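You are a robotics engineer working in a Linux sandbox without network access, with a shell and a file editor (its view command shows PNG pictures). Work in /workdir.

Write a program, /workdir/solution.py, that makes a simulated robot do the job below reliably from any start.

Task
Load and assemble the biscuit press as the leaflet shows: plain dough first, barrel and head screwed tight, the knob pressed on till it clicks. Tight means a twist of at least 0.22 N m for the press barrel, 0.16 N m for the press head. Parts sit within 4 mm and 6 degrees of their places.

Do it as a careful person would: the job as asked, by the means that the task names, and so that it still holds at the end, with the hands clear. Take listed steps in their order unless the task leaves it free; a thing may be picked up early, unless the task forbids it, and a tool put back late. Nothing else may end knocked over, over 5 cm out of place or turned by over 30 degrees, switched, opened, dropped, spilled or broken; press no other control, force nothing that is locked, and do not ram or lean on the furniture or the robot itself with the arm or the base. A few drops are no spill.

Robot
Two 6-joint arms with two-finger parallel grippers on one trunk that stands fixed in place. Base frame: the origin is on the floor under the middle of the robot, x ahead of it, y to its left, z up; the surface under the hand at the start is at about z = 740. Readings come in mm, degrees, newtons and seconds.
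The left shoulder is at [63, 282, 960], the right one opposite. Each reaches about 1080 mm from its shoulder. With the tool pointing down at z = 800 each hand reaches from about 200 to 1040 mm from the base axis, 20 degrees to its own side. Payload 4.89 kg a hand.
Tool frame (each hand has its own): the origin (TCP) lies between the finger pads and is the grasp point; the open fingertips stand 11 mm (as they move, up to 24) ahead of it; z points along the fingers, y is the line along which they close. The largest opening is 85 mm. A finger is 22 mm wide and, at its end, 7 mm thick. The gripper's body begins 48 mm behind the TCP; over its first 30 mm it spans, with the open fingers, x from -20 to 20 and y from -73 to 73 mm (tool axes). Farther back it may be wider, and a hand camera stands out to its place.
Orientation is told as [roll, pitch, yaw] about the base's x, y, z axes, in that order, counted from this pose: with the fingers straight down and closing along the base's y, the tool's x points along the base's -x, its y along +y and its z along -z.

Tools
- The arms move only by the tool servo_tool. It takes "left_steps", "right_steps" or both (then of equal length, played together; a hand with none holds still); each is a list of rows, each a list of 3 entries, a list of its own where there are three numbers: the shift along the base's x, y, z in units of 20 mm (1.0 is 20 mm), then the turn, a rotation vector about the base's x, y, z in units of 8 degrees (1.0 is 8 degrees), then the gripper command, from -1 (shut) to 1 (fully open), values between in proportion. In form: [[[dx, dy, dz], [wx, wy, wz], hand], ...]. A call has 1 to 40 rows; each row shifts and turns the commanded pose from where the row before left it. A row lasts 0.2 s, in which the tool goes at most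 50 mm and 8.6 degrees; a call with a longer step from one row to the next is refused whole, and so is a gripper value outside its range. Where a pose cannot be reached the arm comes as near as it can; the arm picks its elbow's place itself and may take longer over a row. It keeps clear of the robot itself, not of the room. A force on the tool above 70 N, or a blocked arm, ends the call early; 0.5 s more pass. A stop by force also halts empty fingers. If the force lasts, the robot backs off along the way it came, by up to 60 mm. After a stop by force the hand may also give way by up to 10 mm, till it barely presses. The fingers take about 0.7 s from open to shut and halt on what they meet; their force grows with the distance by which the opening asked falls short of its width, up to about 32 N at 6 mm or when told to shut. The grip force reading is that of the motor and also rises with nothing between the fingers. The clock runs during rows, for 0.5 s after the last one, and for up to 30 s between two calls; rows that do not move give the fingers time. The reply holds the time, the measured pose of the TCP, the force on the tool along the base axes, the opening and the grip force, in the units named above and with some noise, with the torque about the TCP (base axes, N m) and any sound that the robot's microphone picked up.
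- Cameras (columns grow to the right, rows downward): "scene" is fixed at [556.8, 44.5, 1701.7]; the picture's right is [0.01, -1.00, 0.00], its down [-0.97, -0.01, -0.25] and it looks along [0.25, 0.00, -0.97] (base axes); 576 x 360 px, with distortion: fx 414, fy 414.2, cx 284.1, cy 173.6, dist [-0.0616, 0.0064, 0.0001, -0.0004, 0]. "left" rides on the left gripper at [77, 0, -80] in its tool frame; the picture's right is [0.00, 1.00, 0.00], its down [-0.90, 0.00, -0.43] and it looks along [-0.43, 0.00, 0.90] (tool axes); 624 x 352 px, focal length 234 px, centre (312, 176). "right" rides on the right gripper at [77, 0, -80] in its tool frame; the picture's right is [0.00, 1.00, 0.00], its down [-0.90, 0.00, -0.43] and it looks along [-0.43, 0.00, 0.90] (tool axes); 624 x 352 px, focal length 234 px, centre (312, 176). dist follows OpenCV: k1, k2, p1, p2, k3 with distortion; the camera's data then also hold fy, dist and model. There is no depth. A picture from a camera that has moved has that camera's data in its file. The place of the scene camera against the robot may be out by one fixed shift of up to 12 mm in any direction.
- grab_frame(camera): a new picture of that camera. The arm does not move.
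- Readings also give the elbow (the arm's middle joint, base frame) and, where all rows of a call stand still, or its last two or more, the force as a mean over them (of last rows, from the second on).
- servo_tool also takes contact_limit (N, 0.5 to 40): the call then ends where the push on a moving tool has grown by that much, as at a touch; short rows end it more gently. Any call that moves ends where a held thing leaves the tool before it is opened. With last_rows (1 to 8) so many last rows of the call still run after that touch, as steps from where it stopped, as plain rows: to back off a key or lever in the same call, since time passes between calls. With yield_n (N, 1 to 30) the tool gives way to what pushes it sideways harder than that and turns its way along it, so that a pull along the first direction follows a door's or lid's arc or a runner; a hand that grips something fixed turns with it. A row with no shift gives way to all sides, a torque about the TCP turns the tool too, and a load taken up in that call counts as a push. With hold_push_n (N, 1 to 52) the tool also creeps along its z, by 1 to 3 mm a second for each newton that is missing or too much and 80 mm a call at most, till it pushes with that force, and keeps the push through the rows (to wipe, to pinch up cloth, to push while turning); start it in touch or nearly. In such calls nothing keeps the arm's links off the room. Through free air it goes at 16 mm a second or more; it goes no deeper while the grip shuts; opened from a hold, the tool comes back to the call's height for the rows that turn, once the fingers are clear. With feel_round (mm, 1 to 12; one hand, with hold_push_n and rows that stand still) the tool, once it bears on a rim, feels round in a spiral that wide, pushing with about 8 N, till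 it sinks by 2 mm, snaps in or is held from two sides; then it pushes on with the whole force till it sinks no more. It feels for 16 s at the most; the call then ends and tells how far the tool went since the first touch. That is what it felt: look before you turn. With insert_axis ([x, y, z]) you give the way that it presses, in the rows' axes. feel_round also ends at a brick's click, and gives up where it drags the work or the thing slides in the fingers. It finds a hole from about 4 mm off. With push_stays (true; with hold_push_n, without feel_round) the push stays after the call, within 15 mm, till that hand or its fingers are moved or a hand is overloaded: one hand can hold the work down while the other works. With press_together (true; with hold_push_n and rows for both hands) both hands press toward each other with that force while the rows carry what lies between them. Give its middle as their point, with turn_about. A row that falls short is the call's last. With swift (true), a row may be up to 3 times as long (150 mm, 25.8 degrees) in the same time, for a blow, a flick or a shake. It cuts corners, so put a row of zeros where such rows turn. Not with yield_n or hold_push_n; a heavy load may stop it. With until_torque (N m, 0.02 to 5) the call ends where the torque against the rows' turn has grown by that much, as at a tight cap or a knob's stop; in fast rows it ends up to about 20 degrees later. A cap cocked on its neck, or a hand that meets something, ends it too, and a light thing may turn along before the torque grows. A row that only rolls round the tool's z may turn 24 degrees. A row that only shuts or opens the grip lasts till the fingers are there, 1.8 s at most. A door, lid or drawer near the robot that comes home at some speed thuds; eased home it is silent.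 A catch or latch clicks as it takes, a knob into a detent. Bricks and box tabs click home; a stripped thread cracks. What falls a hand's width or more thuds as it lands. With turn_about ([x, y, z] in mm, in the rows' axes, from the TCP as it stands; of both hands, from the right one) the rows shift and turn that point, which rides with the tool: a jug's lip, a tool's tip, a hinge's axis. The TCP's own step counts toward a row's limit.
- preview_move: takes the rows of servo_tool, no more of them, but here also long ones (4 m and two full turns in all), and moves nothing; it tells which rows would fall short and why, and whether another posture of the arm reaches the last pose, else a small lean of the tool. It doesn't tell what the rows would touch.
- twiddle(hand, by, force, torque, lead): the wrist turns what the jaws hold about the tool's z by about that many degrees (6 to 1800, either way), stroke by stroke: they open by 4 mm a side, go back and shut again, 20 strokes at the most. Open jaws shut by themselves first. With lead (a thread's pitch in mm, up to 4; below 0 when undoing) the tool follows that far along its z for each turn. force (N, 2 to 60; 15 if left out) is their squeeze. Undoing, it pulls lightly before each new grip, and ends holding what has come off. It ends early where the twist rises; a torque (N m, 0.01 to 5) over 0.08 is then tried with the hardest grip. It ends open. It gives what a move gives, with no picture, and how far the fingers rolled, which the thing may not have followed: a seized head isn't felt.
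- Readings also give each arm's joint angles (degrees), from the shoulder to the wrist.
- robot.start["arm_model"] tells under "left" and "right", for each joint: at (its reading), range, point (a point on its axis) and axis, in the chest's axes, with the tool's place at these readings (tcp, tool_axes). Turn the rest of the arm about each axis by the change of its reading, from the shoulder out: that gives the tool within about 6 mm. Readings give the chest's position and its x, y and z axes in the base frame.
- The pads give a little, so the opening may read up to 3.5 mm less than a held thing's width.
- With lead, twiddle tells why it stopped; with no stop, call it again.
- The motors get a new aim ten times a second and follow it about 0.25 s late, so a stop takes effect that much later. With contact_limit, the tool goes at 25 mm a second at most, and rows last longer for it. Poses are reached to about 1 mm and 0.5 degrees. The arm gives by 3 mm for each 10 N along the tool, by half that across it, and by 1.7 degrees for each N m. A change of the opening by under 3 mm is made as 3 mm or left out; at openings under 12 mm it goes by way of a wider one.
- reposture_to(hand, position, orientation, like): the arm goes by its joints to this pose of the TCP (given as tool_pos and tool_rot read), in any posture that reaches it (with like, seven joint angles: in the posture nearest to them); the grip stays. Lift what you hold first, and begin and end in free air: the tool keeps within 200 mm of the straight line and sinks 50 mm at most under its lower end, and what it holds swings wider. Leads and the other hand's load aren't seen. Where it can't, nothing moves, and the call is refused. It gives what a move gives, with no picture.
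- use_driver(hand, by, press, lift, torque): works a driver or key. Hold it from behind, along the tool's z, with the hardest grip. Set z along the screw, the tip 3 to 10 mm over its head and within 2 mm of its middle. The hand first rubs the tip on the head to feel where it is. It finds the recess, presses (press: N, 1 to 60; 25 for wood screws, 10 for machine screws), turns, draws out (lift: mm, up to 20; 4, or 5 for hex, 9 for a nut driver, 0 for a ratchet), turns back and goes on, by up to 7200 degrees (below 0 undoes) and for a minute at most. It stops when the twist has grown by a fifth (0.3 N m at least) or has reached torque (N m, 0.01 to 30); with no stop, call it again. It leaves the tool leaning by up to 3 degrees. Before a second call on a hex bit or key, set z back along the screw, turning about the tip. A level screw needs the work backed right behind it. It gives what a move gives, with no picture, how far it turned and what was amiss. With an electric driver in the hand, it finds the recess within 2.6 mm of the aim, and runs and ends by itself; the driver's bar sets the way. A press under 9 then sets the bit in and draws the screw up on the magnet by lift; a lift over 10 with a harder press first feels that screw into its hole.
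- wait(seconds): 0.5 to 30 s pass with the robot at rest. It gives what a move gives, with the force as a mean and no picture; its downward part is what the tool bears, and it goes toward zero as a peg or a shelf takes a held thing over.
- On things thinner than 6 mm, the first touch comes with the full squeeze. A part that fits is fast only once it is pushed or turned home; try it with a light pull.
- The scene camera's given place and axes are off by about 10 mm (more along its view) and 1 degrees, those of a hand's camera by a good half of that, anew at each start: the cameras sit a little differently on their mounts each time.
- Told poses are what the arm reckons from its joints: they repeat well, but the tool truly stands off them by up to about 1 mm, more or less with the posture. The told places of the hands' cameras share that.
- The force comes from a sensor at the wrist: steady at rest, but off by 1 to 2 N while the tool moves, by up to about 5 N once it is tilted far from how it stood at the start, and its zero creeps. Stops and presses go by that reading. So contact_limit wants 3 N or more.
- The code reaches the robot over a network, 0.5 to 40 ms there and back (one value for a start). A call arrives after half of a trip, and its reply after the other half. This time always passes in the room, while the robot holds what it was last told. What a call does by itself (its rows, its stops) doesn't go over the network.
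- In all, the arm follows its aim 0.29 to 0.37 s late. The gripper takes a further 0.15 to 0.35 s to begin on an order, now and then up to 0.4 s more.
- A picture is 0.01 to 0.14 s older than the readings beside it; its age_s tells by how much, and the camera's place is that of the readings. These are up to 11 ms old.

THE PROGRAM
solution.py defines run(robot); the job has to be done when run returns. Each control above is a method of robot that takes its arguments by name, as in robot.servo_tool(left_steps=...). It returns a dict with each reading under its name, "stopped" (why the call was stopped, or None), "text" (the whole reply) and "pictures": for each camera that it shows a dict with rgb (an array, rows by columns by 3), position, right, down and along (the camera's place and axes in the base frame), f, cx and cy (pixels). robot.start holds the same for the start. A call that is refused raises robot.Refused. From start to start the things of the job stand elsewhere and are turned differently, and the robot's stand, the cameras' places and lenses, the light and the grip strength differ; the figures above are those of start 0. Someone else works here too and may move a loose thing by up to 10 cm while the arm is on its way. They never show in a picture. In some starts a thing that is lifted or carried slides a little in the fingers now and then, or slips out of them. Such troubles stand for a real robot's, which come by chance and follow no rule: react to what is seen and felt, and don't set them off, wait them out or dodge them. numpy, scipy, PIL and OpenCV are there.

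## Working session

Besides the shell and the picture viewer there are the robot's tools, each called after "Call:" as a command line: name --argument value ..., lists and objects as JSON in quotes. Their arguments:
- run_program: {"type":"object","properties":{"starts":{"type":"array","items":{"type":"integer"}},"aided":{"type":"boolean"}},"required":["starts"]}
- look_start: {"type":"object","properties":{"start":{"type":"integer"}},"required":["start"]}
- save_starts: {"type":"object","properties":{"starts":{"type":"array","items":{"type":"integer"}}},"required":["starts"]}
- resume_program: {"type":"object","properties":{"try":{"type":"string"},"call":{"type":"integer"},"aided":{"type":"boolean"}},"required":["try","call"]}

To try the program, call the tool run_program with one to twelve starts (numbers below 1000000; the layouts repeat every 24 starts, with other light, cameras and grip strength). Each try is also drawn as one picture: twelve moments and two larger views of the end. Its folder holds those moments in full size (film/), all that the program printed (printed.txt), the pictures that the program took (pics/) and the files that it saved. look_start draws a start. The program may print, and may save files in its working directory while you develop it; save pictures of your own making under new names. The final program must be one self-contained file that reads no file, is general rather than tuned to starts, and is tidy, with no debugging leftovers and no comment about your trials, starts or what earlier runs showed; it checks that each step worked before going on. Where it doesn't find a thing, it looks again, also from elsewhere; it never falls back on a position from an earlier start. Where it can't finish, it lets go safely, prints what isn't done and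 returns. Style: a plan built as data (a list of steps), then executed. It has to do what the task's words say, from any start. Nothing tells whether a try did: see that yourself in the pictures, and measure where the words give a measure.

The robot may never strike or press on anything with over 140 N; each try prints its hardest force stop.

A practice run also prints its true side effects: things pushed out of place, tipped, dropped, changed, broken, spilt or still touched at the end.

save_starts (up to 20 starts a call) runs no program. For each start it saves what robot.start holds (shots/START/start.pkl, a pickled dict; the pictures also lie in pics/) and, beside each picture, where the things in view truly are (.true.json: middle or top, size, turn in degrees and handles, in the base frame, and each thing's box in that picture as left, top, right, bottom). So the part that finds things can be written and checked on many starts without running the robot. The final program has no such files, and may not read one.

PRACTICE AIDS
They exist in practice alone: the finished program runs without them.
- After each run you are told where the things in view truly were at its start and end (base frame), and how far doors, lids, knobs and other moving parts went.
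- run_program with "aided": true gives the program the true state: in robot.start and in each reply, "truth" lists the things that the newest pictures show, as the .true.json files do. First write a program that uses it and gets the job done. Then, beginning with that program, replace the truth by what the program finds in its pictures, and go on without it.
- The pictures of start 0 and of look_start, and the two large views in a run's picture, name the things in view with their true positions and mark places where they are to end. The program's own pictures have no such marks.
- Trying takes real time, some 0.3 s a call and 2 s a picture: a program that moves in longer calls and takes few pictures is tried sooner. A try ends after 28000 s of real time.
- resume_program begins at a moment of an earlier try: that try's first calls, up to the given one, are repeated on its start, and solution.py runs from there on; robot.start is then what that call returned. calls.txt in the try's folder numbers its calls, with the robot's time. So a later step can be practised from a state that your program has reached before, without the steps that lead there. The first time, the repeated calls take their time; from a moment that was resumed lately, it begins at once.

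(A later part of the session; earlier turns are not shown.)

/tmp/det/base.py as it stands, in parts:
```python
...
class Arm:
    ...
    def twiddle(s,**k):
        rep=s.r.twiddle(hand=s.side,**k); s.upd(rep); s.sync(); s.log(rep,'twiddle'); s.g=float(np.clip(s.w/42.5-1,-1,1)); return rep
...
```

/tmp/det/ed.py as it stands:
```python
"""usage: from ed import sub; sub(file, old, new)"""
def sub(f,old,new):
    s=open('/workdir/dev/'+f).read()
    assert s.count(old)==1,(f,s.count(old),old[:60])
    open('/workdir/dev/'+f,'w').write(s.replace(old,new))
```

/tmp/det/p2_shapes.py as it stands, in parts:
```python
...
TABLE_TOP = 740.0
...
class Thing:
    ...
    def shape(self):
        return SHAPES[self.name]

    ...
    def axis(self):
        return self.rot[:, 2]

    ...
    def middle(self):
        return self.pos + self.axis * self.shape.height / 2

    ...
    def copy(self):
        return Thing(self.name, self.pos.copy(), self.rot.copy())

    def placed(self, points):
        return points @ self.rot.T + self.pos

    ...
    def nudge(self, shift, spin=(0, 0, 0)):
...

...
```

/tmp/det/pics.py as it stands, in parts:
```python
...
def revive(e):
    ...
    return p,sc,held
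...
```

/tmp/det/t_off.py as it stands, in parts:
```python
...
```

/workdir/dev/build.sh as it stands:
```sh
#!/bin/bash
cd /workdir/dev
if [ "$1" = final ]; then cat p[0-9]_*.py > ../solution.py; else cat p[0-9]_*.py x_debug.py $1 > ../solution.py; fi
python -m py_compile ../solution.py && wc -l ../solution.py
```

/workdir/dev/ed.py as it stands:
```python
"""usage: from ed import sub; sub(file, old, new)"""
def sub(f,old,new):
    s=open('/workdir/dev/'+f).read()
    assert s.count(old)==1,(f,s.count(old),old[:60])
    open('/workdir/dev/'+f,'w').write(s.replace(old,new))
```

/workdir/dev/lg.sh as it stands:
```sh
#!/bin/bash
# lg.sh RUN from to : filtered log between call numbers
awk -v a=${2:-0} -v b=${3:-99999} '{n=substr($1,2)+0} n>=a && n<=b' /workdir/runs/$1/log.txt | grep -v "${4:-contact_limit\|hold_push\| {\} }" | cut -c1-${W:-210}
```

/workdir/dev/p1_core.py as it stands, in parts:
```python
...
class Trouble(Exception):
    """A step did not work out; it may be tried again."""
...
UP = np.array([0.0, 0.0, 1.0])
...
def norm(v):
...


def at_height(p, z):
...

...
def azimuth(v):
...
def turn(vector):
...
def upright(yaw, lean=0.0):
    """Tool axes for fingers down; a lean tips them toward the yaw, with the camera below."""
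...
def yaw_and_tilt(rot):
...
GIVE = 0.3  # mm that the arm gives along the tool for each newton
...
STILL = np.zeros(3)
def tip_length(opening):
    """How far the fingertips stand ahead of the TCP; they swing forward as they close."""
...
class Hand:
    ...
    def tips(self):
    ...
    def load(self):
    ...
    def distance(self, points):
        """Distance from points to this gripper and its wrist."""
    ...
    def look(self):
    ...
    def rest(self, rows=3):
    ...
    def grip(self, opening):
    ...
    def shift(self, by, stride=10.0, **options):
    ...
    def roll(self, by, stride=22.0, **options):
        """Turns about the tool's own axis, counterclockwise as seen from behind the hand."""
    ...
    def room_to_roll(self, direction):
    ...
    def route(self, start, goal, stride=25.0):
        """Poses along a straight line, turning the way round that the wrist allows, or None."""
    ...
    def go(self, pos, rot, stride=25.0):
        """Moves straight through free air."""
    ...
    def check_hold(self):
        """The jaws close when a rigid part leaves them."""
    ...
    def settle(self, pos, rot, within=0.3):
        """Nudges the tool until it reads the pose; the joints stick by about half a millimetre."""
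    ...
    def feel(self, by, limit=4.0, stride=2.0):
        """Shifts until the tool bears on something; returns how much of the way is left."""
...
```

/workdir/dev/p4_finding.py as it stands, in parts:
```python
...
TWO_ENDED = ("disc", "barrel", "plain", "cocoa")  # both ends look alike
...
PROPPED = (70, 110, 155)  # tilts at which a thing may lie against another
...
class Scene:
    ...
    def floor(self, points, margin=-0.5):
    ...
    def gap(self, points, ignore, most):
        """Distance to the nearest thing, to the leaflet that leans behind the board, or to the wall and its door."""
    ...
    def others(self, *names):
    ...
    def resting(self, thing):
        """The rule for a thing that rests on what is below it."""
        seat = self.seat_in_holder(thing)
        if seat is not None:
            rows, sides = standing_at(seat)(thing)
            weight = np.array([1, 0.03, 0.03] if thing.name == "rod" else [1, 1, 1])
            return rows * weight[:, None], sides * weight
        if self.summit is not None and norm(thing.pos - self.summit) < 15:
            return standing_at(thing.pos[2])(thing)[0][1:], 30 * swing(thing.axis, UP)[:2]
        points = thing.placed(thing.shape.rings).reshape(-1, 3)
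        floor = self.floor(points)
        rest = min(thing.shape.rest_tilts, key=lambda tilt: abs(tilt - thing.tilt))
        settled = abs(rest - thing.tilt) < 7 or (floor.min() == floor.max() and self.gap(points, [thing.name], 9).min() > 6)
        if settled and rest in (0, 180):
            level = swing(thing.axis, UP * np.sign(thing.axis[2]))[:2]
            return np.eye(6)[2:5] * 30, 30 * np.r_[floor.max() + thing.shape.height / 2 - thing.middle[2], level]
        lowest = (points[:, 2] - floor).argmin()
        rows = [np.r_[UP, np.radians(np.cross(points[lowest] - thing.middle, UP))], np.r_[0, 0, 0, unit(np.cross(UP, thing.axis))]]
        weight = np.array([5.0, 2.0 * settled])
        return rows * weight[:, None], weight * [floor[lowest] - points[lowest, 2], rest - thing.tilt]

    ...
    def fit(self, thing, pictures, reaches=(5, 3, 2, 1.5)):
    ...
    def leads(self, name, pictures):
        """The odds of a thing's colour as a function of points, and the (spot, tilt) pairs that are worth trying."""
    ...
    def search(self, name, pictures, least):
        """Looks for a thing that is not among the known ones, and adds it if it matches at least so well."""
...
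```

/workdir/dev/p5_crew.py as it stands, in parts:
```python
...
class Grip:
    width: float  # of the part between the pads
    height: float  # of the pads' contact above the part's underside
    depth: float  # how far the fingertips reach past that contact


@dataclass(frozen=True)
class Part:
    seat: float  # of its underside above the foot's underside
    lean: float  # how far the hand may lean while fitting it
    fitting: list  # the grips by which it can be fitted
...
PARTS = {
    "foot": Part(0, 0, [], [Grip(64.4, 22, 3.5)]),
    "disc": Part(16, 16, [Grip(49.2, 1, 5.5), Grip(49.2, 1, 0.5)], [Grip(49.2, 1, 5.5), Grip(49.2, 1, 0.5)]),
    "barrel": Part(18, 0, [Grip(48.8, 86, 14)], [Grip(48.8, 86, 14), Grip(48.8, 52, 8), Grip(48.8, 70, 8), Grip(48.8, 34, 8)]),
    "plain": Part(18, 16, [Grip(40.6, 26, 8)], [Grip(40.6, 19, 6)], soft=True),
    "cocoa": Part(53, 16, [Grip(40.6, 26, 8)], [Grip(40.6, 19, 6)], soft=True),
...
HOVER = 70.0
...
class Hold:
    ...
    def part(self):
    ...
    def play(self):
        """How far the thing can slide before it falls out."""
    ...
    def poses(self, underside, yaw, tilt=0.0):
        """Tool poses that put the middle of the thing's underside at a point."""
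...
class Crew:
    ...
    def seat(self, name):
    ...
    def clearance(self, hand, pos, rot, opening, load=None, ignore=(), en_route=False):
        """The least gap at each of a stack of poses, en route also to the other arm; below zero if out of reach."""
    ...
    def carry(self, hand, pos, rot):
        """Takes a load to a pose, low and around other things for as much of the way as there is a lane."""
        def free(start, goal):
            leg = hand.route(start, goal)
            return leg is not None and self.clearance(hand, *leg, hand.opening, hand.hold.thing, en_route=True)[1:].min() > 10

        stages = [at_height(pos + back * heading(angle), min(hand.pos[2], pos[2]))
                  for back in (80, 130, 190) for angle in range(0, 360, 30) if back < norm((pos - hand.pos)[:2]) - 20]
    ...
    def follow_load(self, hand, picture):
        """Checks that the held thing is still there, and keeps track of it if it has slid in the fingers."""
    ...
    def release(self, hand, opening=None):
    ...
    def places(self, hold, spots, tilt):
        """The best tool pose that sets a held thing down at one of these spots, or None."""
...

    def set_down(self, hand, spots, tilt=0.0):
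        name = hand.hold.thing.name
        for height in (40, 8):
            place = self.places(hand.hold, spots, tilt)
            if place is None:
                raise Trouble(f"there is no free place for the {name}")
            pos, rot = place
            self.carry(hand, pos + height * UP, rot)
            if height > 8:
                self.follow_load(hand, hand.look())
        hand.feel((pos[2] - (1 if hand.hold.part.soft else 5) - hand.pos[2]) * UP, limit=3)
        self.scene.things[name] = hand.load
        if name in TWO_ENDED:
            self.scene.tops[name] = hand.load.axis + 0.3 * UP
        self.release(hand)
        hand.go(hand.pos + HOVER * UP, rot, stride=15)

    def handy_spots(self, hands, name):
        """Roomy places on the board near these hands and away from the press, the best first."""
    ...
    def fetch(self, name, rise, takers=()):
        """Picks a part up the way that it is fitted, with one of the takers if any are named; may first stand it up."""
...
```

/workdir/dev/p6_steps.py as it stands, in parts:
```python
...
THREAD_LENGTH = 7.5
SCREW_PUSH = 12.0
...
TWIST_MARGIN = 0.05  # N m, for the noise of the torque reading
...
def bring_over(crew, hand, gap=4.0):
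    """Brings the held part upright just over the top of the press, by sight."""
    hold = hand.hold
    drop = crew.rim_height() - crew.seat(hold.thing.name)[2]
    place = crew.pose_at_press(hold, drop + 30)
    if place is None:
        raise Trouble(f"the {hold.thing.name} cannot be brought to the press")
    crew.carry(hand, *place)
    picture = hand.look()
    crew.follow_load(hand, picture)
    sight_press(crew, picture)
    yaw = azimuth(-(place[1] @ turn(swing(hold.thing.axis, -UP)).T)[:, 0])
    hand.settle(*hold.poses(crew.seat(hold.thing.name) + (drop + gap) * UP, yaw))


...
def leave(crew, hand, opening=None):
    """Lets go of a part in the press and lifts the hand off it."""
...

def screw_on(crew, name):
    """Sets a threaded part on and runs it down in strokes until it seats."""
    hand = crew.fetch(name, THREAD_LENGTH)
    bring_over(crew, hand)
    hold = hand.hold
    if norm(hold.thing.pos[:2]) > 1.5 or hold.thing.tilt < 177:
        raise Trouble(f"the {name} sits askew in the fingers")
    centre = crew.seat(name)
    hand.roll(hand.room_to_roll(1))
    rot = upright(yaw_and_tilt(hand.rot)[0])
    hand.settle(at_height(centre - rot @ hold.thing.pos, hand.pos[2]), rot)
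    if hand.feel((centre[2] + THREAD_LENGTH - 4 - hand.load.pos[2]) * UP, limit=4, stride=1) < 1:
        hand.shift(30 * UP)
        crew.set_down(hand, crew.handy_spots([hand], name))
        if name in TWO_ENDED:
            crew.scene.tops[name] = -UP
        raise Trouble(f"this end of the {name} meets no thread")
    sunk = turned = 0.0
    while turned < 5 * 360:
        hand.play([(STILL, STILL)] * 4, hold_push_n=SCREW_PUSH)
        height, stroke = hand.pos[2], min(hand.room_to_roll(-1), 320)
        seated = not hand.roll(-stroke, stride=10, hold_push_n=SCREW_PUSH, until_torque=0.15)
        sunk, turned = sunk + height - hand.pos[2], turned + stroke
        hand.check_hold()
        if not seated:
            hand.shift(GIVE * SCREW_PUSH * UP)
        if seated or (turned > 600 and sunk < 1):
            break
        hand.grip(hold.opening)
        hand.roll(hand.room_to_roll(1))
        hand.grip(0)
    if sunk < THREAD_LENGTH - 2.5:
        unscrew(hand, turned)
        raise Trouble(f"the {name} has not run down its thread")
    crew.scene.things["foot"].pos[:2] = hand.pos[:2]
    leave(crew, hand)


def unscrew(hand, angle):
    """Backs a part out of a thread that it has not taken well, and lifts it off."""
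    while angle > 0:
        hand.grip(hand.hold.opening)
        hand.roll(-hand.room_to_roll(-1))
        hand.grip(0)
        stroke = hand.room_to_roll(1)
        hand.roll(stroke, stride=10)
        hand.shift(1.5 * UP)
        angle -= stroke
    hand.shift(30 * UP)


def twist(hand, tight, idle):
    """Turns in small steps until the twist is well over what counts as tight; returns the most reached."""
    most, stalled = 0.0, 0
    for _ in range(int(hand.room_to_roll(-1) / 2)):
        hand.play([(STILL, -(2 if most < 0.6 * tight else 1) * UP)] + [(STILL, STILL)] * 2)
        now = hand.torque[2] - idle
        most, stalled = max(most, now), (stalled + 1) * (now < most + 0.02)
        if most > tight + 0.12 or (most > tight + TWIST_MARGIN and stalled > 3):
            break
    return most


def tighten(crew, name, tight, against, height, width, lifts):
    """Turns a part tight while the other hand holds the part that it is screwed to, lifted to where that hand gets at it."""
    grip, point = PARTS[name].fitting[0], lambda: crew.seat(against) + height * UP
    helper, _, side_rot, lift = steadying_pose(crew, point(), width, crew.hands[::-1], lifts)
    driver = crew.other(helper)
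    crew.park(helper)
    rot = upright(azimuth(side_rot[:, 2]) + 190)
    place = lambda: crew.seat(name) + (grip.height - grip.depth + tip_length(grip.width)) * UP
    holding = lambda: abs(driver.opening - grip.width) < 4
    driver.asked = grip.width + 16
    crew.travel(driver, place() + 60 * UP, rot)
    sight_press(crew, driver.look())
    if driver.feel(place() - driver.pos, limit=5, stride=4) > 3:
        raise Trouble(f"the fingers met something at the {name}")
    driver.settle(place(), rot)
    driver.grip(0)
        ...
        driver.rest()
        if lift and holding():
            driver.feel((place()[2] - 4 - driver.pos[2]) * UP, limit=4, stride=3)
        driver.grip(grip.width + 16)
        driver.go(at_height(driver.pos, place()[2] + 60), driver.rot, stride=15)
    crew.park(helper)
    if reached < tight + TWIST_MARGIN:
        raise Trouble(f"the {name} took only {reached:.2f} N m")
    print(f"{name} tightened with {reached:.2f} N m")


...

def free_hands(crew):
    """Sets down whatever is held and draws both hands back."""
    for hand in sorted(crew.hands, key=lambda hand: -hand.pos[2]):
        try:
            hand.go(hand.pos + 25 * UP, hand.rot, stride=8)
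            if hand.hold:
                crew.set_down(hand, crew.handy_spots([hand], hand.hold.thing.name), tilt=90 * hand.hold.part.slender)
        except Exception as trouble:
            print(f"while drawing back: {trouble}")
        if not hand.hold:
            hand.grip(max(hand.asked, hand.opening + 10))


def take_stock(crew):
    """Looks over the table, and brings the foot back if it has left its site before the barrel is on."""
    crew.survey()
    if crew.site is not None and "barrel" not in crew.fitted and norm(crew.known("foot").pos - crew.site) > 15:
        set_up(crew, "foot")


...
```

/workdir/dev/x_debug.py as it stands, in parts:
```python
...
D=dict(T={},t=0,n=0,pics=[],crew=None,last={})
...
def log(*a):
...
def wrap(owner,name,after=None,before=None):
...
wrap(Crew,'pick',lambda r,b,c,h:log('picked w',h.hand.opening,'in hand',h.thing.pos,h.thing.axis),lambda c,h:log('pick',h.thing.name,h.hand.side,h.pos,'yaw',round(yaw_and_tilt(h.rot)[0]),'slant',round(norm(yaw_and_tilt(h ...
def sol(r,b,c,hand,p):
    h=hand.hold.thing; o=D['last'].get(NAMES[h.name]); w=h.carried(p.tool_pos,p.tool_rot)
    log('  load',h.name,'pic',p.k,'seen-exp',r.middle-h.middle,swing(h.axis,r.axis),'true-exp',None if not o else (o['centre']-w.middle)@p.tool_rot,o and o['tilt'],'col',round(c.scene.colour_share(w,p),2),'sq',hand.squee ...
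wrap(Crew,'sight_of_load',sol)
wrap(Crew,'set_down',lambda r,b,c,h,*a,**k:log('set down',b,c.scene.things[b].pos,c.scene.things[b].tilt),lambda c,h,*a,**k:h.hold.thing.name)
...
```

```bash
cd /workdir/dev && cat > /tmp/t1.py <<'E'
import sys; sys.path.insert(0,'/workdir/dev')
from pics import *
P=pickle.load(open('/workdir/runs/057_start104/pics.pkl','rb'))
for k0,n in ((66,10),(87,10),(72,2)):
    last=P[k0+n]; pics=[revive(dict(e,white={}))[0] for e in P[k0:k0+n]]; sc=revive(last)[1]; sc.things.pop('barrel',None)
    print({k:t.middle.round().tolist() for k,t in sc.things.items()})
    t=Thing('barrel',STILL,turn(172*UP)@turn([0,69,0])); t.nudge(np.array([832,-11,792.])-t.middle)
    print('true',sc.fit(t,pics),t.middle,t.tilt,azimuth(t.axis),[ (o.name,o.distance(t.placed(t.shape.skin)).min().round(1)) for o in sc.others('holder') if o.name in('foot','disc')])
    print('leads',[(s.round().tolist(),a) for s,a in sc.leads('barrel',pics)[1]][::2])
    for src in (sc.by_colour,sc.by_outline):
        for c in src('barrel',pics):
            a=(c.middle.round().tolist(),round(c.tilt),round(azimuth(c.axis))); m=sc.fit(c,pics)
            if norm(c.middle-t.middle)<40: print('  ',src.__name__,a,'->',c.middle.round().tolist(),round(c.tilt),round(azimuth(c.axis)),round(m,2))
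E
python3 /tmp/t1.py; grep -n "^LEANING\|^SURE\|^GOOD\|^MIRAGE" p4_finding.py
```

```text
{'foot': [770.0, 4.0, 766.0], 'disc': [770.0, 4.0, 769.0], 'holder': [907.0, 233.0, 767.0], 'head': [767.0, 231.0, 765.0], 'plain': [772.0, 337.0, 770.0], 'cocoa': [816.0, -140.0, 770.0], 'knob': [913.0, -174.0, 765.0], 'piston': [739.0, -198.0, 765.0], 'rod': [905.0, 193.0, 813.0]}
true 0.26936032854163194 [834.41579823  -8.01503992 777.00528012] 90.48825655866904 -8.929852337769551 [('foot', np.float64(-5.0)), ('disc', np.float64(7.3))]
leads [([855.0, -12.0, 776.0], 27.0), ([855.0, -12.0, 776.0], 90.0), ([668.0, 158.0, 764.0], 27.0), ([668.0, 158.0, 764.0], 90.0), ([664.0, 71.0, 764.0], 0.0)]
   by_colour ([834.0, -10.0, 791.0], 70, 174) -> [835.0, -8.0, 777.0] 90 -18 0.27
   by_colour ([842.0, -7.0, 776.0], 90, -9) -> [840.0, -8.0, 776.0] 90 -14 0.24
   by_colour ([834.0, -12.0, 807.0], 27, -173) -> [818.0, -12.0, 802.0] 0 30 0.1
   by_colour ([838.0, -13.0, 802.0], 0, 0) -> [837.0, -12.0, 802.0] 0 38 0.08
   by_outline ([831.0, -9.0, 792.0], 70, 177) -> [835.0, -8.0, 777.0] 90 -18 0.28
   by_outline ([831.0, -12.0, 792.0], 70, 162) -> [832.0, -9.0, 787.0] 77 169 0.48
   by_outline ([831.0, -6.0, 776.0], 90, 162) -> [830.0, -5.0, 777.0] 90 -16 0.34
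   by_outline ([837.0, -9.0, 776.0], 90, 177) -> [836.0, -9.0, 776.0] 90 -5 0.28
   by_outline ([831.0, -3.0, 776.0], 90, -18) -> [832.0, -2.0, 777.0] 90 -20 0.33
   by_outline ([834.0, -9.0, 776.0], 90, -3) -> [835.0, -10.0, 776.0] 90 -5 0.28
{'foot': [770.0, 4.0, 766.0], 'disc': [770.0, 4.0, 769.0], 'holder': [906.0, 233.0, 767.0], 'head': [767.0, 231.0, 765.0], 'plain': [772.0, 337.0, 770.0], 'cocoa': [817.0, -140.0, 770.0], 'knob': [913.0, -173.0, 765.0], 'piston': [739.0, -198.0, 765.0], 'rod': [905.0, 194.0, 813.0]}
true 0.2671423199120855 [834.56535744  -8.20692102 776.89565973] 90.3339332325383 -18.52727086454559 [('foot', np.float64(-6.3)), ('disc', np.float64(-0.5))]
leads [([855.0, -12.0, 776.0], 27.0), ([855.0, -12.0, 776.0], 90.0), ([668.0, 158.0, 764.0], 27.0), ([668.0, 158.0, 764.0], 90.0), ([664.0, 71.0, 764.0], 0.0)]
   by_colour ([836.0, -9.0, 791.0], 70, 174) -> [835.0, -7.0, 777.0] 90 -12 0.32
   by_colour ([843.0, -7.0, 776.0], 90, -9) -> [843.0, -9.0, 776.0] 90 -14 0.24
   by_colour ([832.0, -12.0, 807.0], 27, -171) -> [817.0, -12.0, 802.0] 0 76 0.1
   by_colour ([843.0, -12.0, 802.0], 0, 0) -> [842.0, -12.0, 802.0] 0 88 0.07
   by_outline ([831.0, -9.0, 792.0], 70, 177) -> [834.0, -8.0, 777.0] 91 -10 0.28
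   by_outline ([831.0, -12.0, 792.0], 70, 162) -> [832.0, -9.0, 787.0] 103 -10 0.48
   by_outline ([831.0, -6.0, 776.0], 90, 162) -> [831.0, -5.0, 777.0] 90 -16 0.35
   by_outline ([831.0, -3.0, 776.0], 90, -18) -> [832.0, -2.0, 777.0] 90 -20 0.33
   by_outline ([834.0, -9.0, 776.0], 90, 177) -> [835.0, -10.0, 777.0] 90 -5 0.28
   by_outline ([834.0, -9.0, 776.0], 90, -3) -> [835.0, -9.0, 777.0] 90 -5 0.28
{'holder': [906.0, 233.0, 767.0], 'plain': [772.0, 337.0, 770.0], 'cocoa': [817.0, -140.0, 770.0], 'knob': [913.0, -173.0, 765.0], 'piston': [739.0, -197.0, 765.0], 'rod': [904.0, 193.0, 813.0], 'head': [766.0, 231.0, 765.0], 'foot': [769.0, 3.0, 765.0], 'disc': [769.0, 3.0, 769.0]}
true 0.4022912871376382 [835.59529577 -11.15455545 776.37296507] 90.02889277289377 -8.083568071659426 [('foot', np.float64(-5.5)), ('disc', np.float64(4.0))]
leads [([849.0, -9.0, 776.0], 27.0), ([849.0, -9.0, 776.0], 90.0), ([675.0, 47.0, 764.0], 27.0), ([675.0, 47.0, 764.0], 90.0), ([678.0, -19.0, 764.0], 0.0), ([678.0, -19.0, 764.0], 70)]
   by_colour ([839.0, -12.0, 802.0], 0, 0) -> [839.0, -12.0, 802.0] 0 -49 0.1
   by_colour ([834.0, -10.0, 791.0], 70, 173) -> [836.0, -11.0, 776.0] 90 -8 0.4
   by_colour ([847.0, -14.0, 807.0], 27, -166) -> [849.0, -18.0, 802.0] 0 8 0.08
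   by_colour ([848.0, -11.0, 776.0], 90, 171) -> [845.0, -12.0, 776.0] 90 -8 0.41
   by_outline ([831.0, -9.0, 792.0], 70, 177) -> [836.0, -11.0, 776.0] 90 -8 0.41
   by_outline ([834.0, -9.0, 792.0], 70, -3) -> [836.0, -10.0, 791.0] 71 1 0.32
   by_outline ([840.0, -6.0, 776.0], 90, -18) -> [837.0, -6.0, 776.0] 90 -15 0.37
   by_outline ([843.0, -6.0, 776.0], 90, 162) -> [843.0, -8.0, 776.0] 90 -15 0.34
   by_outline ([834.0, -12.0, 792.0], 70, -18) -> [833.0, -11.0, 792.0] 71 -22 0.37
   by_outline ([831.0, -12.0, 792.0], 70, 162) -> [843.0, -11.0, 776.0] 90 -24 0.2
23:GOOD_MATCH, SURE_MATCH = 0.3, 0.6
24:MIRAGE = {"barrel": 0.1, "disc": 0.2, "rod": 0.33}  # what bare steel can gain from edges that are not its own
26:LEANING = 27.0  # the tilt of a thing that stands half off the board
```

```bash
cd /workdir/dev && python3 - <<'E'
from ed import sub
sub('p4_finding.py','''        settled = abs(rest - thing.tilt) < 7 or (floor.min() == floor.max() and self.gap(points, [thing.name], 9).min() > 6)
''','''        apart = lambda: self.gap(np.vstack([points, thing.placed(thing.shape.skin)]), [thing.name], 9).min() > 6
        settled = abs(rest - thing.tilt) < 7 or (floor.min() == floor.max() and apart())
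''')
E
python3 t_off.py 057_start104 barrel 66 10 057_start104 barrel 72 2 057_start104 barrel 87 10; grep -n "skin\|rest_tilts" p2_shapes.py | cut -c1-200
```

```text
057_start104 barrel 66 10 ([831.0, -11.0, 793.0], 69, 172, np.float64(0.9)) true ([832.0, -11.0, 792.0], 111) 3.5s
057_start104 barrel 72 2 ([832.0, -11.0, 792.0], 70, 172, np.float64(0.83)) true ([832.0, -11.0, 792.0], 111) 0.8s
057_start104 barrel 87 10 ([832.0, -11.0, 793.0], 69, 172, np.float64(0.88)) true ([832.0, -11.0, 792.0], 111) 3.5s
18:        self.build_skin()
20:        self.rest_tilts = [0.0] + [math.degrees(math.atan2(dz, dr)) for dr, dz in np.roll(hull, -1, 0) - hull
57:    def build_skin(self, count=120):
66:        self.skin = np.c_[ring * radius[:, None] + np.clip(1.3 * ring, -1, 1) * self.stretch, z]
```

```bash
cd /workdir/dev && python3 - <<'E'
from ed import sub
s=open('p5_crew.py').read()
a=s.index('    def set_down(self'); b=s.index('        hand.feel((pos[2] - (1 if')
s=s[:a]+'''    def set_down(self, hand, spots, tilt=0.0):
        """Sets the held thing down at this tilt, or at another if it has shifted too far in the fingers for that."""
        name = hand.hold.thing.name
        for looked in (False, True):
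            tilts = (tilt, tilt + 12, 180 - hand.hold.thing.tilt, 90)
            place = next(filter(None, (self.places(hand.hold, spots, tilt) for tilt in tilts)), None)
            if place is None:
                raise Trouble(f"there is no free place for the {name}")
            pos, rot = place
            self.carry(hand, pos + 40 * UP, rot)
            if not looked:
                self.follow_load(hand, hand.look())
        hand.feel(-32 * UP, limit=4, stride=4)
'''+s[b:]
open('p5_crew.py','w').write(s)
sub('p5_crew.py','''        def free(start, goal):
            leg = hand.route(start, goal)
            return leg is not None and self.clearance(hand, *leg, hand.opening, hand.hold.thing, en_route=True)[1:].min() > 10
''','''        def free(start, goal):
            leg = hand.route(start, goal)
            gap = lambda sag: self.clearance(hand, leg[0] - sag * UP, leg[1], hand.opening, hand.hold.thing, en_route=True)[1:].min()
            return leg is not None and gap(0) > 10 and gap(min(hand.hold.play, 22)) > 0
''')
sub('p6_steps.py','''    hand.settle(*hold.poses(crew.seat(hold.thing.name) + (drop + gap) * UP, yaw))
''','''    pos, rot = hold.poses(crew.seat(hold.thing.name) + (drop + gap) * UP, yaw)
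    hand.go(at_height(pos, hand.pos[2]), rot)
    if hand.feel(pos - hand.pos, limit=4, stride=4) > 2:
        raise Trouble(f"the {hold.thing.name} hangs lower than it was seen")
    hand.settle(pos, rot)
''')
s=open('p6_steps.py').read()
a=s.index('def screw_on(crew'); b=s.index('def unscrew(')
s=s[:a]+'''def screw_on(crew, name):
    """Sets a threaded part on and runs it down; one that meets no thread is set aside, to be tried the other way up."""
    hand = crew.fetch(name, THREAD_LENGTH)
    hold, taken = hand.hold, PARTS[name].fitting[0].reach * UP
    bring_over(crew, hand)
    if norm((hold.thing.pos - taken) / [1.6, 1.6, 7]) > 1 or hold.thing.tilt < 177:
        raise Trouble(f"the {name} has shifted in the fingers")
    centre = crew.seat(name)
    hand.roll(hand.room_to_roll(1))
    rot = upright(yaw_and_tilt(hand.rot)[0])
    hand.settle(at_height(centre - rot @ hold.thing.pos, hand.pos[2]), rot)
    high = hand.feel((centre[2] + THREAD_LENGTH - 4 - hand.load.pos[2]) * UP, limit=4, stride=1)
    if high > 1 and run_down(hand):
        crew.scene.things["foot"].pos[:2] = hand.pos[:2]
        leave(crew, hand)
        return
    hand.shift(30 * UP)
    try:
        crew.set_down(hand, crew.handy_spots([hand], name))
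    finally:
        if name in TWO_ENDED and high < 3:
            crew.scene.tops[name] = -UP
    raise Trouble(f"the {name} takes no thread")


def run_down(hand):
    """Turns the held part in strokes until it seats; backs it out again if it has not sunk by the thread's length."""
    sunk = turned = 0.0
    while turned < 5 * 360:
        hand.play([(STILL, STILL)] * 4, hold_push_n=SCREW_PUSH)
        height, stroke = hand.pos[2], min(hand.room_to_roll(-1), 320)
        seated = not hand.roll(-stroke, stride=10, hold_push_n=SCREW_PUSH, until_torque=0.15)
        sunk, turned = sunk + height - hand.pos[2], turned + stroke
        hand.check_hold()
        if not seated:
            hand.shift(GIVE * SCREW_PUSH * UP)
        if seated or (turned > 600 and sunk < 1):
            break
        hand.grip(hand.hold.opening)
        hand.roll(hand.room_to_roll(1))
        hand.grip(0)
    if sunk < THREAD_LENGTH - 2.5:
        unscrew(hand, turned)
    return sunk >= THREAD_LENGTH - 2.5


'''+s[b:]
s=s.replace('''        angle -= stroke
    hand.shift(30 * UP)
''','''        angle -= stroke
''').replace('"""Backs a part out of a thread that it has not taken well, and lifts it off."""','"""Backs a part out of a thread that it has not taken well."""')
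s=s.replace('crew.seat(name) + (grip.height - grip.depth + tip_length(grip.width)) * UP','crew.seat(name) + grip.reach * UP')
a=s.index('def free_hands(crew'); b=s.index('def take_stock(')
s=s[:a]+'''def free_hands(crew):
    """Draws both hands back and sets down whatever is held; failing a free place, right where the hand is."""
    for hand in sorted(crew.hands, key=lambda hand: -hand.pos[2]):
        for _ in range(3):
            try:
                hand.go(hand.pos + 25 * UP, hand.rot, stride=8)
                if hand.hold:
                    crew.set_down(hand, crew.handy_spots([hand], hand.hold.thing.name), tilt=90 * hand.hold.part.slender)
                break
            except Exception as trouble:
                print(f"while drawing back: {trouble}")
        if hand.hold:
            hand.shift((TABLE_TOP - hand.tips[2]) * UP, stride=2, contact_limit=3)
            crew.release(hand)
            hand.shift(HOVER * UP)
        hand.grip(max(hand.asked, hand.opening + 10))


'''+s[b:]
open('p6_steps.py','w').write(s)
sub('p5_crew.py','''    depth: float  # how far the fingertips reach past that contact
''','''    depth: float  # how far the fingertips reach past that contact

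    @property
    def reach(self):
        """From the TCP to the part's underside, with the fingers along its axis."""
        return self.height - self.depth + tip_length(self.width)
''')
sub('x_debug.py',"def sol(r,b,c,hand,p):\n    h=hand.hold.thing;","def sol(r,b,c,hand,p):\n    r=hand.hold.thing; h=b;")
sub('x_debug.py',"wrap(Crew,'sight_of_load',sol)","wrap(Crew,'follow_load',sol,lambda c,h,p:h.hold.thing.copy())\nwrap(globals(),'run_down',lambda r,b,h:log('run down from',b,r,h.pos[2]),lambda h:h.load.pos[2]-D['crew'].seat(h.hold.thing.name)[2])")
E
grep -n -A5 "^def swing\|^def unit" p1_core.py; cd ..; W=150 dev/lg.sh 057_start19 0 9999 XXX | sed -n '/end screw the barrel/,/end tighten the barrel/p' | awk '/ 3 \[0.0, 0.0, 0.0\] \{\}/{for(i=1;i<=NF;i++) if($i=="T") printf "%s ", $(i+1); next} {print}' | cut -c1-400; grep -h tightened runs/057*/printed.txt | tr '\n' ' ' | sed 's/tightened with//g; s/N m//g'
```

```text
29:def unit(v):
30-    v = np.asarray(v, float)
31-    return v / np.maximum(np.linalg.norm(v, axis=-1, keepdims=True), 1e-9)
32-
33-
34-def norm(v):
--
62:def swing(a, b):
63-    """The shortest turn that takes direction a to direction b, as a rotation vector."""
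64-    axis = np.cross(a, b)
65-    if norm(axis) < 1e-9:
66-        axis = np.cross(a, [1.0, 0.0, 0.0] if abs(a[0]) < 0.9 else [0.0, 1.0, 0.0])
67-    return unit(axis) * angle_between(a, b)
[225 t370] == end screw the barrel on True cpu 2s
[225 t370] steady right [760.84, -5.21, 801.31] 115 75 [5.0, 69.0, 46.0, 63.0, 25.0, 35.0]
[229 t375]   truth moved press barrel [758.0, 3.0, 859.0] [756.0, 3.0, 820.0] 0
[229 t375]   press pic 38 l [755.91, 2.17] shift [-1.29, -0.43] err [-0.1, -0.8, 0.5] tilt 0.0/0
[230 t378]     l 15 [-1.09, -0.63, -59.71] {'contact_limit': 5} [756.0, 3.2, 863.2] F [1.3, 0.0, 0.0] T 0.0 w 64.3 0.1  []
[238 t390] steady right [759.55, -5.64, 801.3] 115 75 [5.0, 69.0, 46.0, 63.0, 25.0, 35.0]
[243 t402]     r 12 [-18.45, 39.26, -11.9] {'contact_limit': 5} [759.9, -5.8, 800.9] F [2.6, -5.0, -1.2] T -0.01 w 85.2 0.0  []
0.12 0.2 0.28 0.28 0.25 0.23 0.16 [258 t424]     l 9 [0.0, 0.0, -25.21] {'contact_limit': 4} [756.4, 2.5, 864.3] F [1.0, 0.5, -3.1] T 0.0 w 48.7 27.3 in row 9 (left hand): the force on
[260 t427]     l 2 [0.0, 0.0, -5.41] {'contact_limit': 4} [756.5, 2.5, 864.1] F [0.6, 0.6, -1.8] T 0.01 w 48.7 27.6 in row 2 (left hand): the force on
[266 t438] == end tighten the barrel True cpu 0s
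barrel  0.34  head  0.26  barrel  0.36  head  0.29  barrel  0.35  barrel  0.29  head  0.28  barrel  0.42  barrel  0.28  head  0.29  barrel  0.37  head  0.30  barrel  0.43  head  0.30  
```

```bash
cd /workdir; W=150 dev/lg.sh 057_start19 244 251 XXX; cat > /tmp/e1.py <<'E'
def go(c):
    h,r=c.hands; h.asked=0; r.asked=0; raw=h.robot.r
    print(h.pos,h.opening,h.squeeze,r.opening,r.squeeze)
    def regrip():
        h.grip(60); h.roll(40); h.grip(0); h.rest(4)
    for limit,stride in ((0.25,1),(0.28,1),(0.31,1),(0.34,1),(0.31,4),(0.34,4),(0.38,4)):
        t0=h.torque[2]; y0=yaw_and_tilt(h.rot)[0]
        ok=h.roll(-min(40,20*stride),stride=stride,until_torque=limit); t1=h.torque[2]; h.rest(4)
        print(limit,stride,'stopped' if not ok else 'slipped',t0,t1,h.torque[2],round(yaw_and_tilt(h.rot)[0]-y0),h.squeeze,r.squeeze,r.torque,h.sounds)
        h.grip(60); h.roll(y0-yaw_and_tilt(h.rot)[0]); h.grip(0); h.rest(4)
    rep=raw.twiddle(hand='left',by=60,force=60,torque=0.4,lead=2.5); print(rep['text'][:1200])
E
python3 dev/res.py 057_start19 247 3 /tmp/e1.py
```

```text
7:pads slip at ~26N axial (grip reading 44). twiddle slow (11 s/120deg). hold_push leaves commanded pose deeper.
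[248 t409]     l 3 [0.0, 0.0, 0.0] {} [756.5, 2.5, 884.0] F [1.2, 1.4, -7.1] T 0.12 w 48.7 28.7  []
[249 t410]     l 3 [0.0, 0.0, 0.0] {} [756.4, 2.2, 884.0] F [1.9, 1.7, -5.8] T 0.2 w 48.7 28.5  []
[250 t412]     l 3 [0.0, 0.0, 0.0] {} [756.6, 2.4, 884.0] F [1.9, 0.7, -5.7] T 0.28 w 48.7 28.0  []
[251 t413]     l 3 [0.0, 0.0, 0.0] {} [756.7, 2.5, 884.1] F [1.3, 0.4, -5.6] T 0.28 w 48.7 28.7  []
1993 ../solution.py
```

Call:
resume_program --try "057_start19" --call 247

```text
start 19: the program ran to its end; ended at 488 s after 43 calls; force stops 0; side effects: press foot is still touched; picture: runs/062_start19/film.png
truly, at the start (base frame, mm): biscuit press foot middle [904.0, -91.0, 765.0], turned -89.0 degrees; star disc middle [895.0, 185.0, 793.0], turned -90.0 degrees; plain dough log middle [782.0, 191.0, 769.0], turned 99.0 degrees; cocoa dough log middle [968.0, 75.0, 769.0], turned -58.0 degrees; press piston middle [751.0, -317.0, 760.0], turned -109.0 degrees; press rod middle [895.0, 115.0, 813.0], turned -90.0 degrees; press barrel middle [815.0, 65.0, 802.0], turned -90.0 degrees; press head middle [722.0, -90.0, 765.0], turned -1.0 degrees; press knob middle [918.0, -232.0, 764.0], turned 5.0 degrees; beech holder middle [895.0, 155.0, 772.0], turned -90.0 degrees; green prep board middle [855.0, -5.0, 746.0], turned -90.0 degrees
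truly, at the end (base frame, mm): biscuit press foot middle [759.0, 4.0, 780.0], turned -118.0 degrees; star disc middle [760.0, 4.0, 784.0], turned -122.0 degrees; plain dough log middle [782.0, 191.0, 769.0], turned 99.0 degrees; cocoa dough log middle [968.0, 75.0, 769.0], turned -58.0 degrees; press piston middle [751.0, -318.0, 760.0], turned -109.0 degrees; press rod middle [895.0, 115.0, 813.0], turned -90.0 degrees; press barrel middle [760.0, 4.0, 835.0], turned 18.0 degrees; press head middle [722.0, -90.0, 765.0], turned -1.0 degrees; press knob middle [918.0, -232.0, 764.0], turned 5.0 degrees; green prep board middle [855.0, -5.0, 746.0], turned -90.0 degrees; beech holder middle [895.0, 155.0, 772.0], turned -90.0 degrees; biscuit press leaflet middle [1188.0, 70.0, 873.0], turned -87.0 degrees
truly, parts that move: door turns from 0 (shut) to 100 (open) degrees: 0 at the start, 0 to 0 on the way, 0 at the end
[756.1   2.4 884. ] 48.7 28.5 64.8 28.0
0.25 1 stopped -0.03 0.01 0.07 -4 28.5 28.0 [0.28 0.26 0.04] []
0.28 1 stopped 0.09 -0.13 -0.16 -1 28.9 28.0 [0.28 0.26 0.04] []
0.31 1 stopped -0.09 -0.09 -0.12 -18 26.9 28.0 [0.28 0.26 0.04] []
0.34 1 stopped -0.04 -0.09 -0.03 -1 28.2 28.0 [0.28 0.26 0.04] []
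0.31 4 stopped -0.01 -0.09 -0.13 -1 27.5 28.0 [0.28 0.26 0.04] []
0.34 4 stopped -0.05 -0.17 -0.3 -3 28.6 28.0 [0.28 0.26 0.04] []
0.38 4 stopped -0.07 -0.27 -0.17 -5 28.4 28.0 [0.28 0.26 0.04] []
time_s: 487.9
left_tool_pos: [760.4, 4.6, 883.3]
left_tool_rot: [-0.4, 0.1, -61.5]
left_contact_force: [1.5, 0.3, 0.4]
left_mean force: [1.22, 0.26, 0.33]
left_torque: [-0.04, 0.2, 0.0]
left_gripper_width: 72.7
left_grasp_force: 0.1
left_joint angles: [21.1, 50.3, 0.0, 55.3, 105.3, 89.8, -40.4]
left_elbow: [362.0, 295.0, 1230.9]
right_tool_pos: [762.5, -5.8, 796.5]
right_tool_rot: [-0.8, 74.5, -70.8]
right_contact_force: [2.3, -4.8, -1.3]
right_mean force: [2.33, -4.86, -1.3]
right_torque: [0.28, 0.19, 0.03]
right_gripper_width: 64.1
right_grasp_force: 27.1
right_joint angles: [4.4, 65.9, 0.0, 55.3, 77.1, 21.8, 44.0]
right_elbow: [446.1, -383.2, 1134.0]
chest position: [0.0, 0.0, 959.9]
chest axes: [[1.0, 0.0, -0.0001], [0.0, 1.0, 0.0], [0.0001, 0.0, 1.0]]
fingers rolled: 0.0
strokes: 2
stopped: the twist at the wrist rose to the torque asked for
```

```bash
cd /workdir && python3 - <<'E'
import pickle,glob,re
for r in sorted(glob.glob('runs/057_*')):
    P=pickle.load(open(r+'/pics.pkl','rb')); L=open(r+'/log.txt').read()
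    m=re.search(r'\[(\d+) t\d+\] == end screw the barrel on True',L); m2=re.search(r'\[(\d+) t\d+\] == end tighten the barrel True',L)
    if not m2: continue
    out=[]
    for e in P:
        if e['n']>int(m[1]):
            T=e['truth']; out.append((e['n']>int(m2[1]),(T['press barrel']['yaw']-T['biscuit press foot']['yaw'])%360))
    print(r,out[0],[o[1] for o in out if o[0]][3:40:4],re.findall(r'(\w+) tightened with (\S+)',open(r+'/printed.txt').read()))
E
```

```text
runs/057_start0 (False, 69.0) [68.0, 68.0, 68.0, 68.0, 68.0, 68.0, 68.0, 68.0, 68.0, 68.0] [('barrel', '0.34'), ('head', '0.26')]
runs/057_start102 (False, 39.0) [38.0, 38.0, 38.0, 38.0, 38.0, 38.0, 38.0, 38.0, 38.0] [('barrel', '0.36'), ('head', '0.29')]
runs/057_start12 (False, 143.0) [142.0, 142.0, 142.0, 142.0, 142.0, 142.0, 142.0, 142.0, 142.0, 142.0] [('barrel', '0.35')]
runs/057_start15 (False, 24.0) [24.0, 24.0, 24.0, 24.0, 24.0, 24.0, 24.0, 24.0, 24.0, 24.0] [('barrel', '0.29'), ('head', '0.28')]
runs/057_start16 (False, 317.0) [316.0, 316.0, 316.0, 316.0, 316.0, 316.0, 316.0, 316.0, 316.0, 316.0] [('barrel', '0.42')]
runs/057_start19 (False, 140.0) [140.0, 140.0, 140.0, 140.0, 140.0, 140.0, 140.0, 140.0, 138.0, 138.0] [('barrel', '0.28'), ('head', '0.29')]
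runs/057_start22 (False, 141.0) [140.0, 140.0, 140.0, 140.0, 140.0, 140.0, 137.0, 137.0, 137.0] [('barrel', '0.37'), ('head', '0.30')]
runs/057_start8 (False, 95.0) [93.0, 93.0, 93.0, 93.0, 93.0, 93.0, 91.0, 91.0, 91.0] [('barrel', '0.43'), ('head', '0.30')]
```

```bash
cd /workdir/dev && python3 - <<'E'
from ed import sub
s=open('p6_steps.py').read()
a=s.index('def twist(hand'); b=s.index('def tighten(')
s=s[:a]+'''def twist(hand, tight, idle):
    """Turns in small steps until the twist is well over what counts as tight; returns the most reached."""
    most, stalled, aim = 0.0, 0, tight + 2 * TWIST_MARGIN
    for _ in range(int(hand.room_to_roll(-1) / 2) - 15):
        hand.play([(STILL, -(2 if most < 0.6 * tight else 1) * UP)] + [(STILL, STILL)] * 2)
        now = hand.torque[2] - idle
        most, stalled = max(most, now), (stalled + 1) * (now < most + 0.02)
        if most > aim or (most > 0.6 * tight and stalled > 3):
            break
    for stride in (3, 6):  # in a weak grip the pads creep, and only a brisk turn gets more through them
        if most < tight + TWIST_MARGIN:
            hand.roll(-15, stride, until_torque=float(aim - hand.torque[2] + idle))
            most = aim if "torque" in hand.stopped else most
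    return most


'''+s[b:]
open('p6_steps.py','w').write(s)
E
python3 dry.py -q 0:24 2>&1 | tail -12; ./build.sh
```

```text
12 FAIL picks 8 foot 853,38 16s slack -2 hands (99, '') | stand the foot within reach: 'NoneType' object has no attribute 'hold' | while drawing back: 'NoneType' object has no attribute 'copy'
13 FAIL picks 8 foot 865,72 8s slack -1 hands (99, '') | stand the foot within reach: 'NoneType' object has no attribute 'hold' | while drawing back: 'NoneType' object has no attribute 'copy'
14 FAIL picks 8 foot 843,39 14s slack 5 hands (99, '') | stand the foot within reach: 'NoneType' object has no attribute 'hold' | while drawing back: 'NoneType' object has no attribute 'copy'
15 FAIL picks 8 foot 860,-77 16s slack 4 hands (99, '') | stand the foot within reach: 'NoneType' object has no attribute 'hold' | while drawing back: 'NoneType' object has no attribute 'copy'
16 FAIL picks 8 foot 833,12 10s slack 3 hands (99, '') | stand the foot within reach: 'NoneType' object has no attribute 'hold' | while drawing back: 'NoneType' object has no attribute 'copy'
17 FAIL picks 8 foot 871,-3 18s slack -4 hands (99, '') | stand the foot within reach: 'NoneType' object has no attribute 'hold' | while drawing back: 'NoneType' object has no attribute 'copy'
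18 FAIL picks 8 foot 867,66 16s slack 7 hands (99, '') | stand the foot within reach: 'NoneType' object has no attribute 'hold' | while drawing back: 'NoneType' object has no attribute 'copy'
19 FAIL picks 8 foot 904,-91 8s slack 12 hands (99, '') | stand the foot within reach: 'NoneType' object has no attribute 'hold' | while drawing back: 'NoneType' object has no attribute 'copy'
20 FAIL picks 8 foot 817,-41 9s slack 9 hands (99, '') | stand the foot within reach: 'NoneType' object has no attribute 'hold' | while drawing back: 'NoneType' object has no attribute 'copy'
21 FAIL picks 8 foot 878,-30 13s slack 4 hands (99, '') | stand the foot within reach: 'NoneType' object has no attribute 'hold' | while drawing back: 'NoneType' object has no attribute 'copy'
22 FAIL picks 8 foot 814,87 14s slack 7 hands (99, '') | stand the foot within reach: 'NoneType' object has no attribute 'hold' | while drawing back: 'NoneType' object has no attribute 'copy'
23 FAIL picks 8 foot 806,62 15s slack 7 hands (99, '') | stand the foot within reach: 'NoneType' object has no attribute 'hold' | while drawing back: 'NoneType' object has no attribute 'copy'
1968 ../solution.py
```

```bash
cd /workdir/dev && grep -n "sight_of_load\|cradle\|follow_load\|Scene\.\|Hand\.\|Crew\." dry.py | cut -c1-220; sed -n '/^class/,/^def /p' dry.py | cut -c1-200 | head -50
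```

```text
60:ORIG={k:G[k] for k in('touch_top','screw_on','carry_out','steadying_pose','steadied')}; O={k:getattr(Crew,k) for k in('pick','set_down','__init__')}; feel0=Hand.feel; roll0=Hand.roll
64:    Crew.__init__=init; Hand.look=lambda h:None; G['adjust']=lambda *a,**k:None
65:    Crew.find_the_board=lambda c:setattr(c,'scene',Scene(board)); Scene.calibrate=lambda sc,*a:sc.white.update(a=1)
71:    Scene.search=search; Scene.gone=lambda *a:False; Scene.colour_share=lambda *a:1; Scene.match=lambda *a:1; Scene.fit=lambda *a:1; Scene.tinted=lambda *a:True
72:    Crew.sight_of_load=lambda c,h,p:h.hold.thing; G['sight_press']=lambda *a:None; G['twist']=lambda *a:0.4
78:    Crew.pick=pick; Crew.set_down=set_down
100:    Hand.check_hold=lambda h:None; Hand.feel=feel; Hand.roll=roll; G['GIVE']=0
class Fake:
    Refused=KeyboardInterrupt
    def __init__(s,st): s.start=st; s.calls=0; s.crew=None; s.worst=(99,''); s.slack=99; s.rows=0
    def servo_tool(s,left_steps=None,right_steps=None,**k):
        h=s.crew.hands[left_steps is None]; pos,rot=h.pos.copy(),h.rot.copy(); s.calls+=1; P=[]; R=[]
        for d,w,g in left_steps or right_steps:
            pos=pos+np.array(d)*20; rot=turn(np.array(w)*8)@rot; P.append(pos); R.append(rot); s.rows+=1
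            assert norm(np.array(d))<=2.5 and (norm(np.array(w))<=8.6/8 or (norm(np.array(d))==0 and norm(np.cross(w,rot[:,2]))<0.02 and norm(np.array(w))<=3))
        s.slack=min(s.slack,h.kin.slack(np.array(P),np.array(R)).min())
        if s.slack<-8: raise RuntimeError(f'out of reach {h.side} {pos}')
        o=s.crew.other(h); gap=o.distance(hand_points(round(h.opening))@np.array(R).transpose(0,2,1)+np.array(P)[:,None]).min()
        if gap<s.worst[0]: s.worst=(round(gap),s.step)
        w=(g+1)*42.5; sq=0
        tip=pos+rot[:,2]*(tip_length(40)-3)
        if w<h.opening+0.1:
            for t in [*s.crew.scene.others()]+([h.load] if h.hold else []) if s.crew.scene else []:
                ys=np.arange(-44,44,0.2); pts=(tip-np.array([0,3,6,9])[:,None,None]*rot[:,2]+np.array([0,3])[:,None,None,None]*rot[:,2]+ys[:,None]*rot[:,1]); ins=(t.distance(pts)<0).any((0,1))
                if ins.any() and w<np.ptp(ys[ins])<h.opening+2: 
                    sq=3
                    if not(t.name in PARTS and PARTS[t.name].soft): w=np.ptp(ys[ins])
        if g==-1 and getattr(s,'steady',None) and h is s.helper: w=s.steady
        elif g==-1 and s.step.startswith('tighten') and getattr(h,'was',0)==-1: w=h.opening
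        h.was=g
        if h.hold and w<h.hold.width: w,sq=(w if h.hold.part.soft else h.hold.width),3
        e=Rotation.from_matrix(rot@FINGERS_DOWN.T).as_euler('xyz',degrees=True); n=h.side+'_'
        return {n+'tool_pos':pos,n+'tool_rot':e,n+'contact_force':STILL,n+'torque':STILL,n+'gripper_width':w,n+'grasp_force':sq,'text':'heard: snap'}
ORIG={k:G[k] for k in('touch_top','screw_on','carry_out','steadying_pose','steadied')}; O={k:getattr(Crew,k) for k in('pick','set_down','__init__')}; feel0=Hand.feel; roll0=Hand.roll
def one(n):
```

```bash
cd /workdir/dev && sed -i 's/Crew.sight_of_load=lambda c,h,p:h.hold.thing;/Crew.sight_of_load=lambda c,p,near:near; Crew.follow_load=lambda *a:None;/' dry.py && (python3 dry.py -q 0:12 2>&1 | tail -6 | cut -c1-250 & python3 dry.py -q 12:24 2>&1 | tail -6 | cut -c1-250; wait)
```

```text
18 FAIL picks 11 foot 774,2 25s slack 10 hands (99, '') | screw the barrel on: the barrel hangs lower than it was seen
19 FAIL picks 10 foot 756,3 21s slack 12 hands (99, '') | screw the barrel on: the barrel hangs lower than it was seen
20 FAIL picks 14 foot 752,-37 29s slack 7 hands (99, '') | screw the barrel on: the barrel takes no thread | screw the barrel on: the barrel hangs lower than it was seen
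21 FAIL picks 11 foot 708,100 25s slack 4 hands (99, '') | screw the barrel on: the barrel hangs lower than it was seen
22 FAIL picks 10 foot 787,3 20s slack 2 hands (99, '') | screw the barrel on: the barrel hangs lower than it was seen
23 FAIL picks 12 foot 747,47 21s slack 7 hands (99, '') | screw the barrel on: the barrel hangs lower than it was seen
6 FAIL picks 11 foot 778,5 25s slack 2 hands (99, '') | screw the barrel on: the barrel hangs lower than it was seen
7 FAIL picks 10 foot 775,-3 21s slack -1 hands (99, '') | screw the barrel on: the barrel hangs lower than it was seen
8 FAIL picks 14 foot 752,-67 28s slack -2 hands (99, '') | screw the barrel on: the barrel takes no thread | screw the barrel on: the barrel hangs lower than it was seen
9 FAIL picks 10 foot 771,-2 21s slack 2 hands (99, '') | screw the barrel on: the barrel hangs lower than it was seen
10 FAIL picks 10 foot 778,-18 22s slack 2 hands (99, '') | screw the barrel on: the barrel hangs lower than it was seen
11 FAIL picks 14 foot 778,-5 24s slack -3 hands (99, '') | screw the barrel on: the barrel takes no thread | screw the barrel on: the barrel hangs lower than it was seen
```

```bash
cd /workdir/dev && sed -n '79,100p' dry.py | cut -c1-220
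```

```text
    def touch(c,h,nm,*a): ORIG['touch_top'](c,h,nm,*a); return 0
    G['touch_top']=touch
    @contextmanager
    def steady(c,h,p,r,w):
        rb.steady=w; rb.helper=h; ev.append(f'[{h.side[0]} az{azimuth(r[:,2]):.0f} z{p[2]:.0f}]')
        with ORIG['steadied'](c,h,p,r,w): rb.steady=None; yield
    G['steadied']=steady
    def feel(h,by,*a,**k):
        c=rb.crew
        if rb.step.startswith('screw') and h.hold and norm((h.load.pos-c.seat('foot'))[:2])<5 and not(h.hold.thing.name=='barrel' and S['flipped']):
            feel0(h,by+4*UP,*a,**k); S['sunk']=0; return 4
        if h.hold and by[2]<0:
            room=(h.load.placed(h.load.shape.hull)[:,2]-752).min(); by=by*min(1,max(room,0.01)/-by[2])
        return feel0(h,by,*a,**k)
    def roll(h,by,*a,**k):
        r=roll0(h,by,*a,**k)
        if k.get('until_torque'):
            d=min(-by/360*2.5,7.6-S['sunk']); h.pos[2]-=d; S['sunk']+=d
            if S['sunk']>7.55: return False
            h.pos[2]-=0
        return r
    Hand.check_hold=lambda h:None; Hand.feel=feel; Hand.roll=roll; G['GIVE']=0
```

```bash
cd /workdir/dev && sed -i "s/if rb.step.startswith('screw') and h.hold and norm/if rb.step.startswith('screw') and k.get('stride')==1 and h.hold and norm/" dry.py && (python3 dry.py -q 0:12 2>&1 | tail -6 | cut -c1-250 & python3 dry.py -q 12:24 2>&1 | tail -6 | cut -c1-250; wait); ./build.sh
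```

```text
8 ok picks 14 foot 752,-67 27s slack -4 hands (14, 'tighten the head') | screw the barrel on: the barrel takes no thread
11 ok picks 14 foot 778,-5 21s slack -3 hands (14, 'tighten the head') | screw the barrel on: the barrel takes no thread
20 ok picks 16 foot 752,-37 35s slack 0 hands (14, 'tighten the head') | screw the barrel on: the barrel takes no thread
1968 ../solution.py
```

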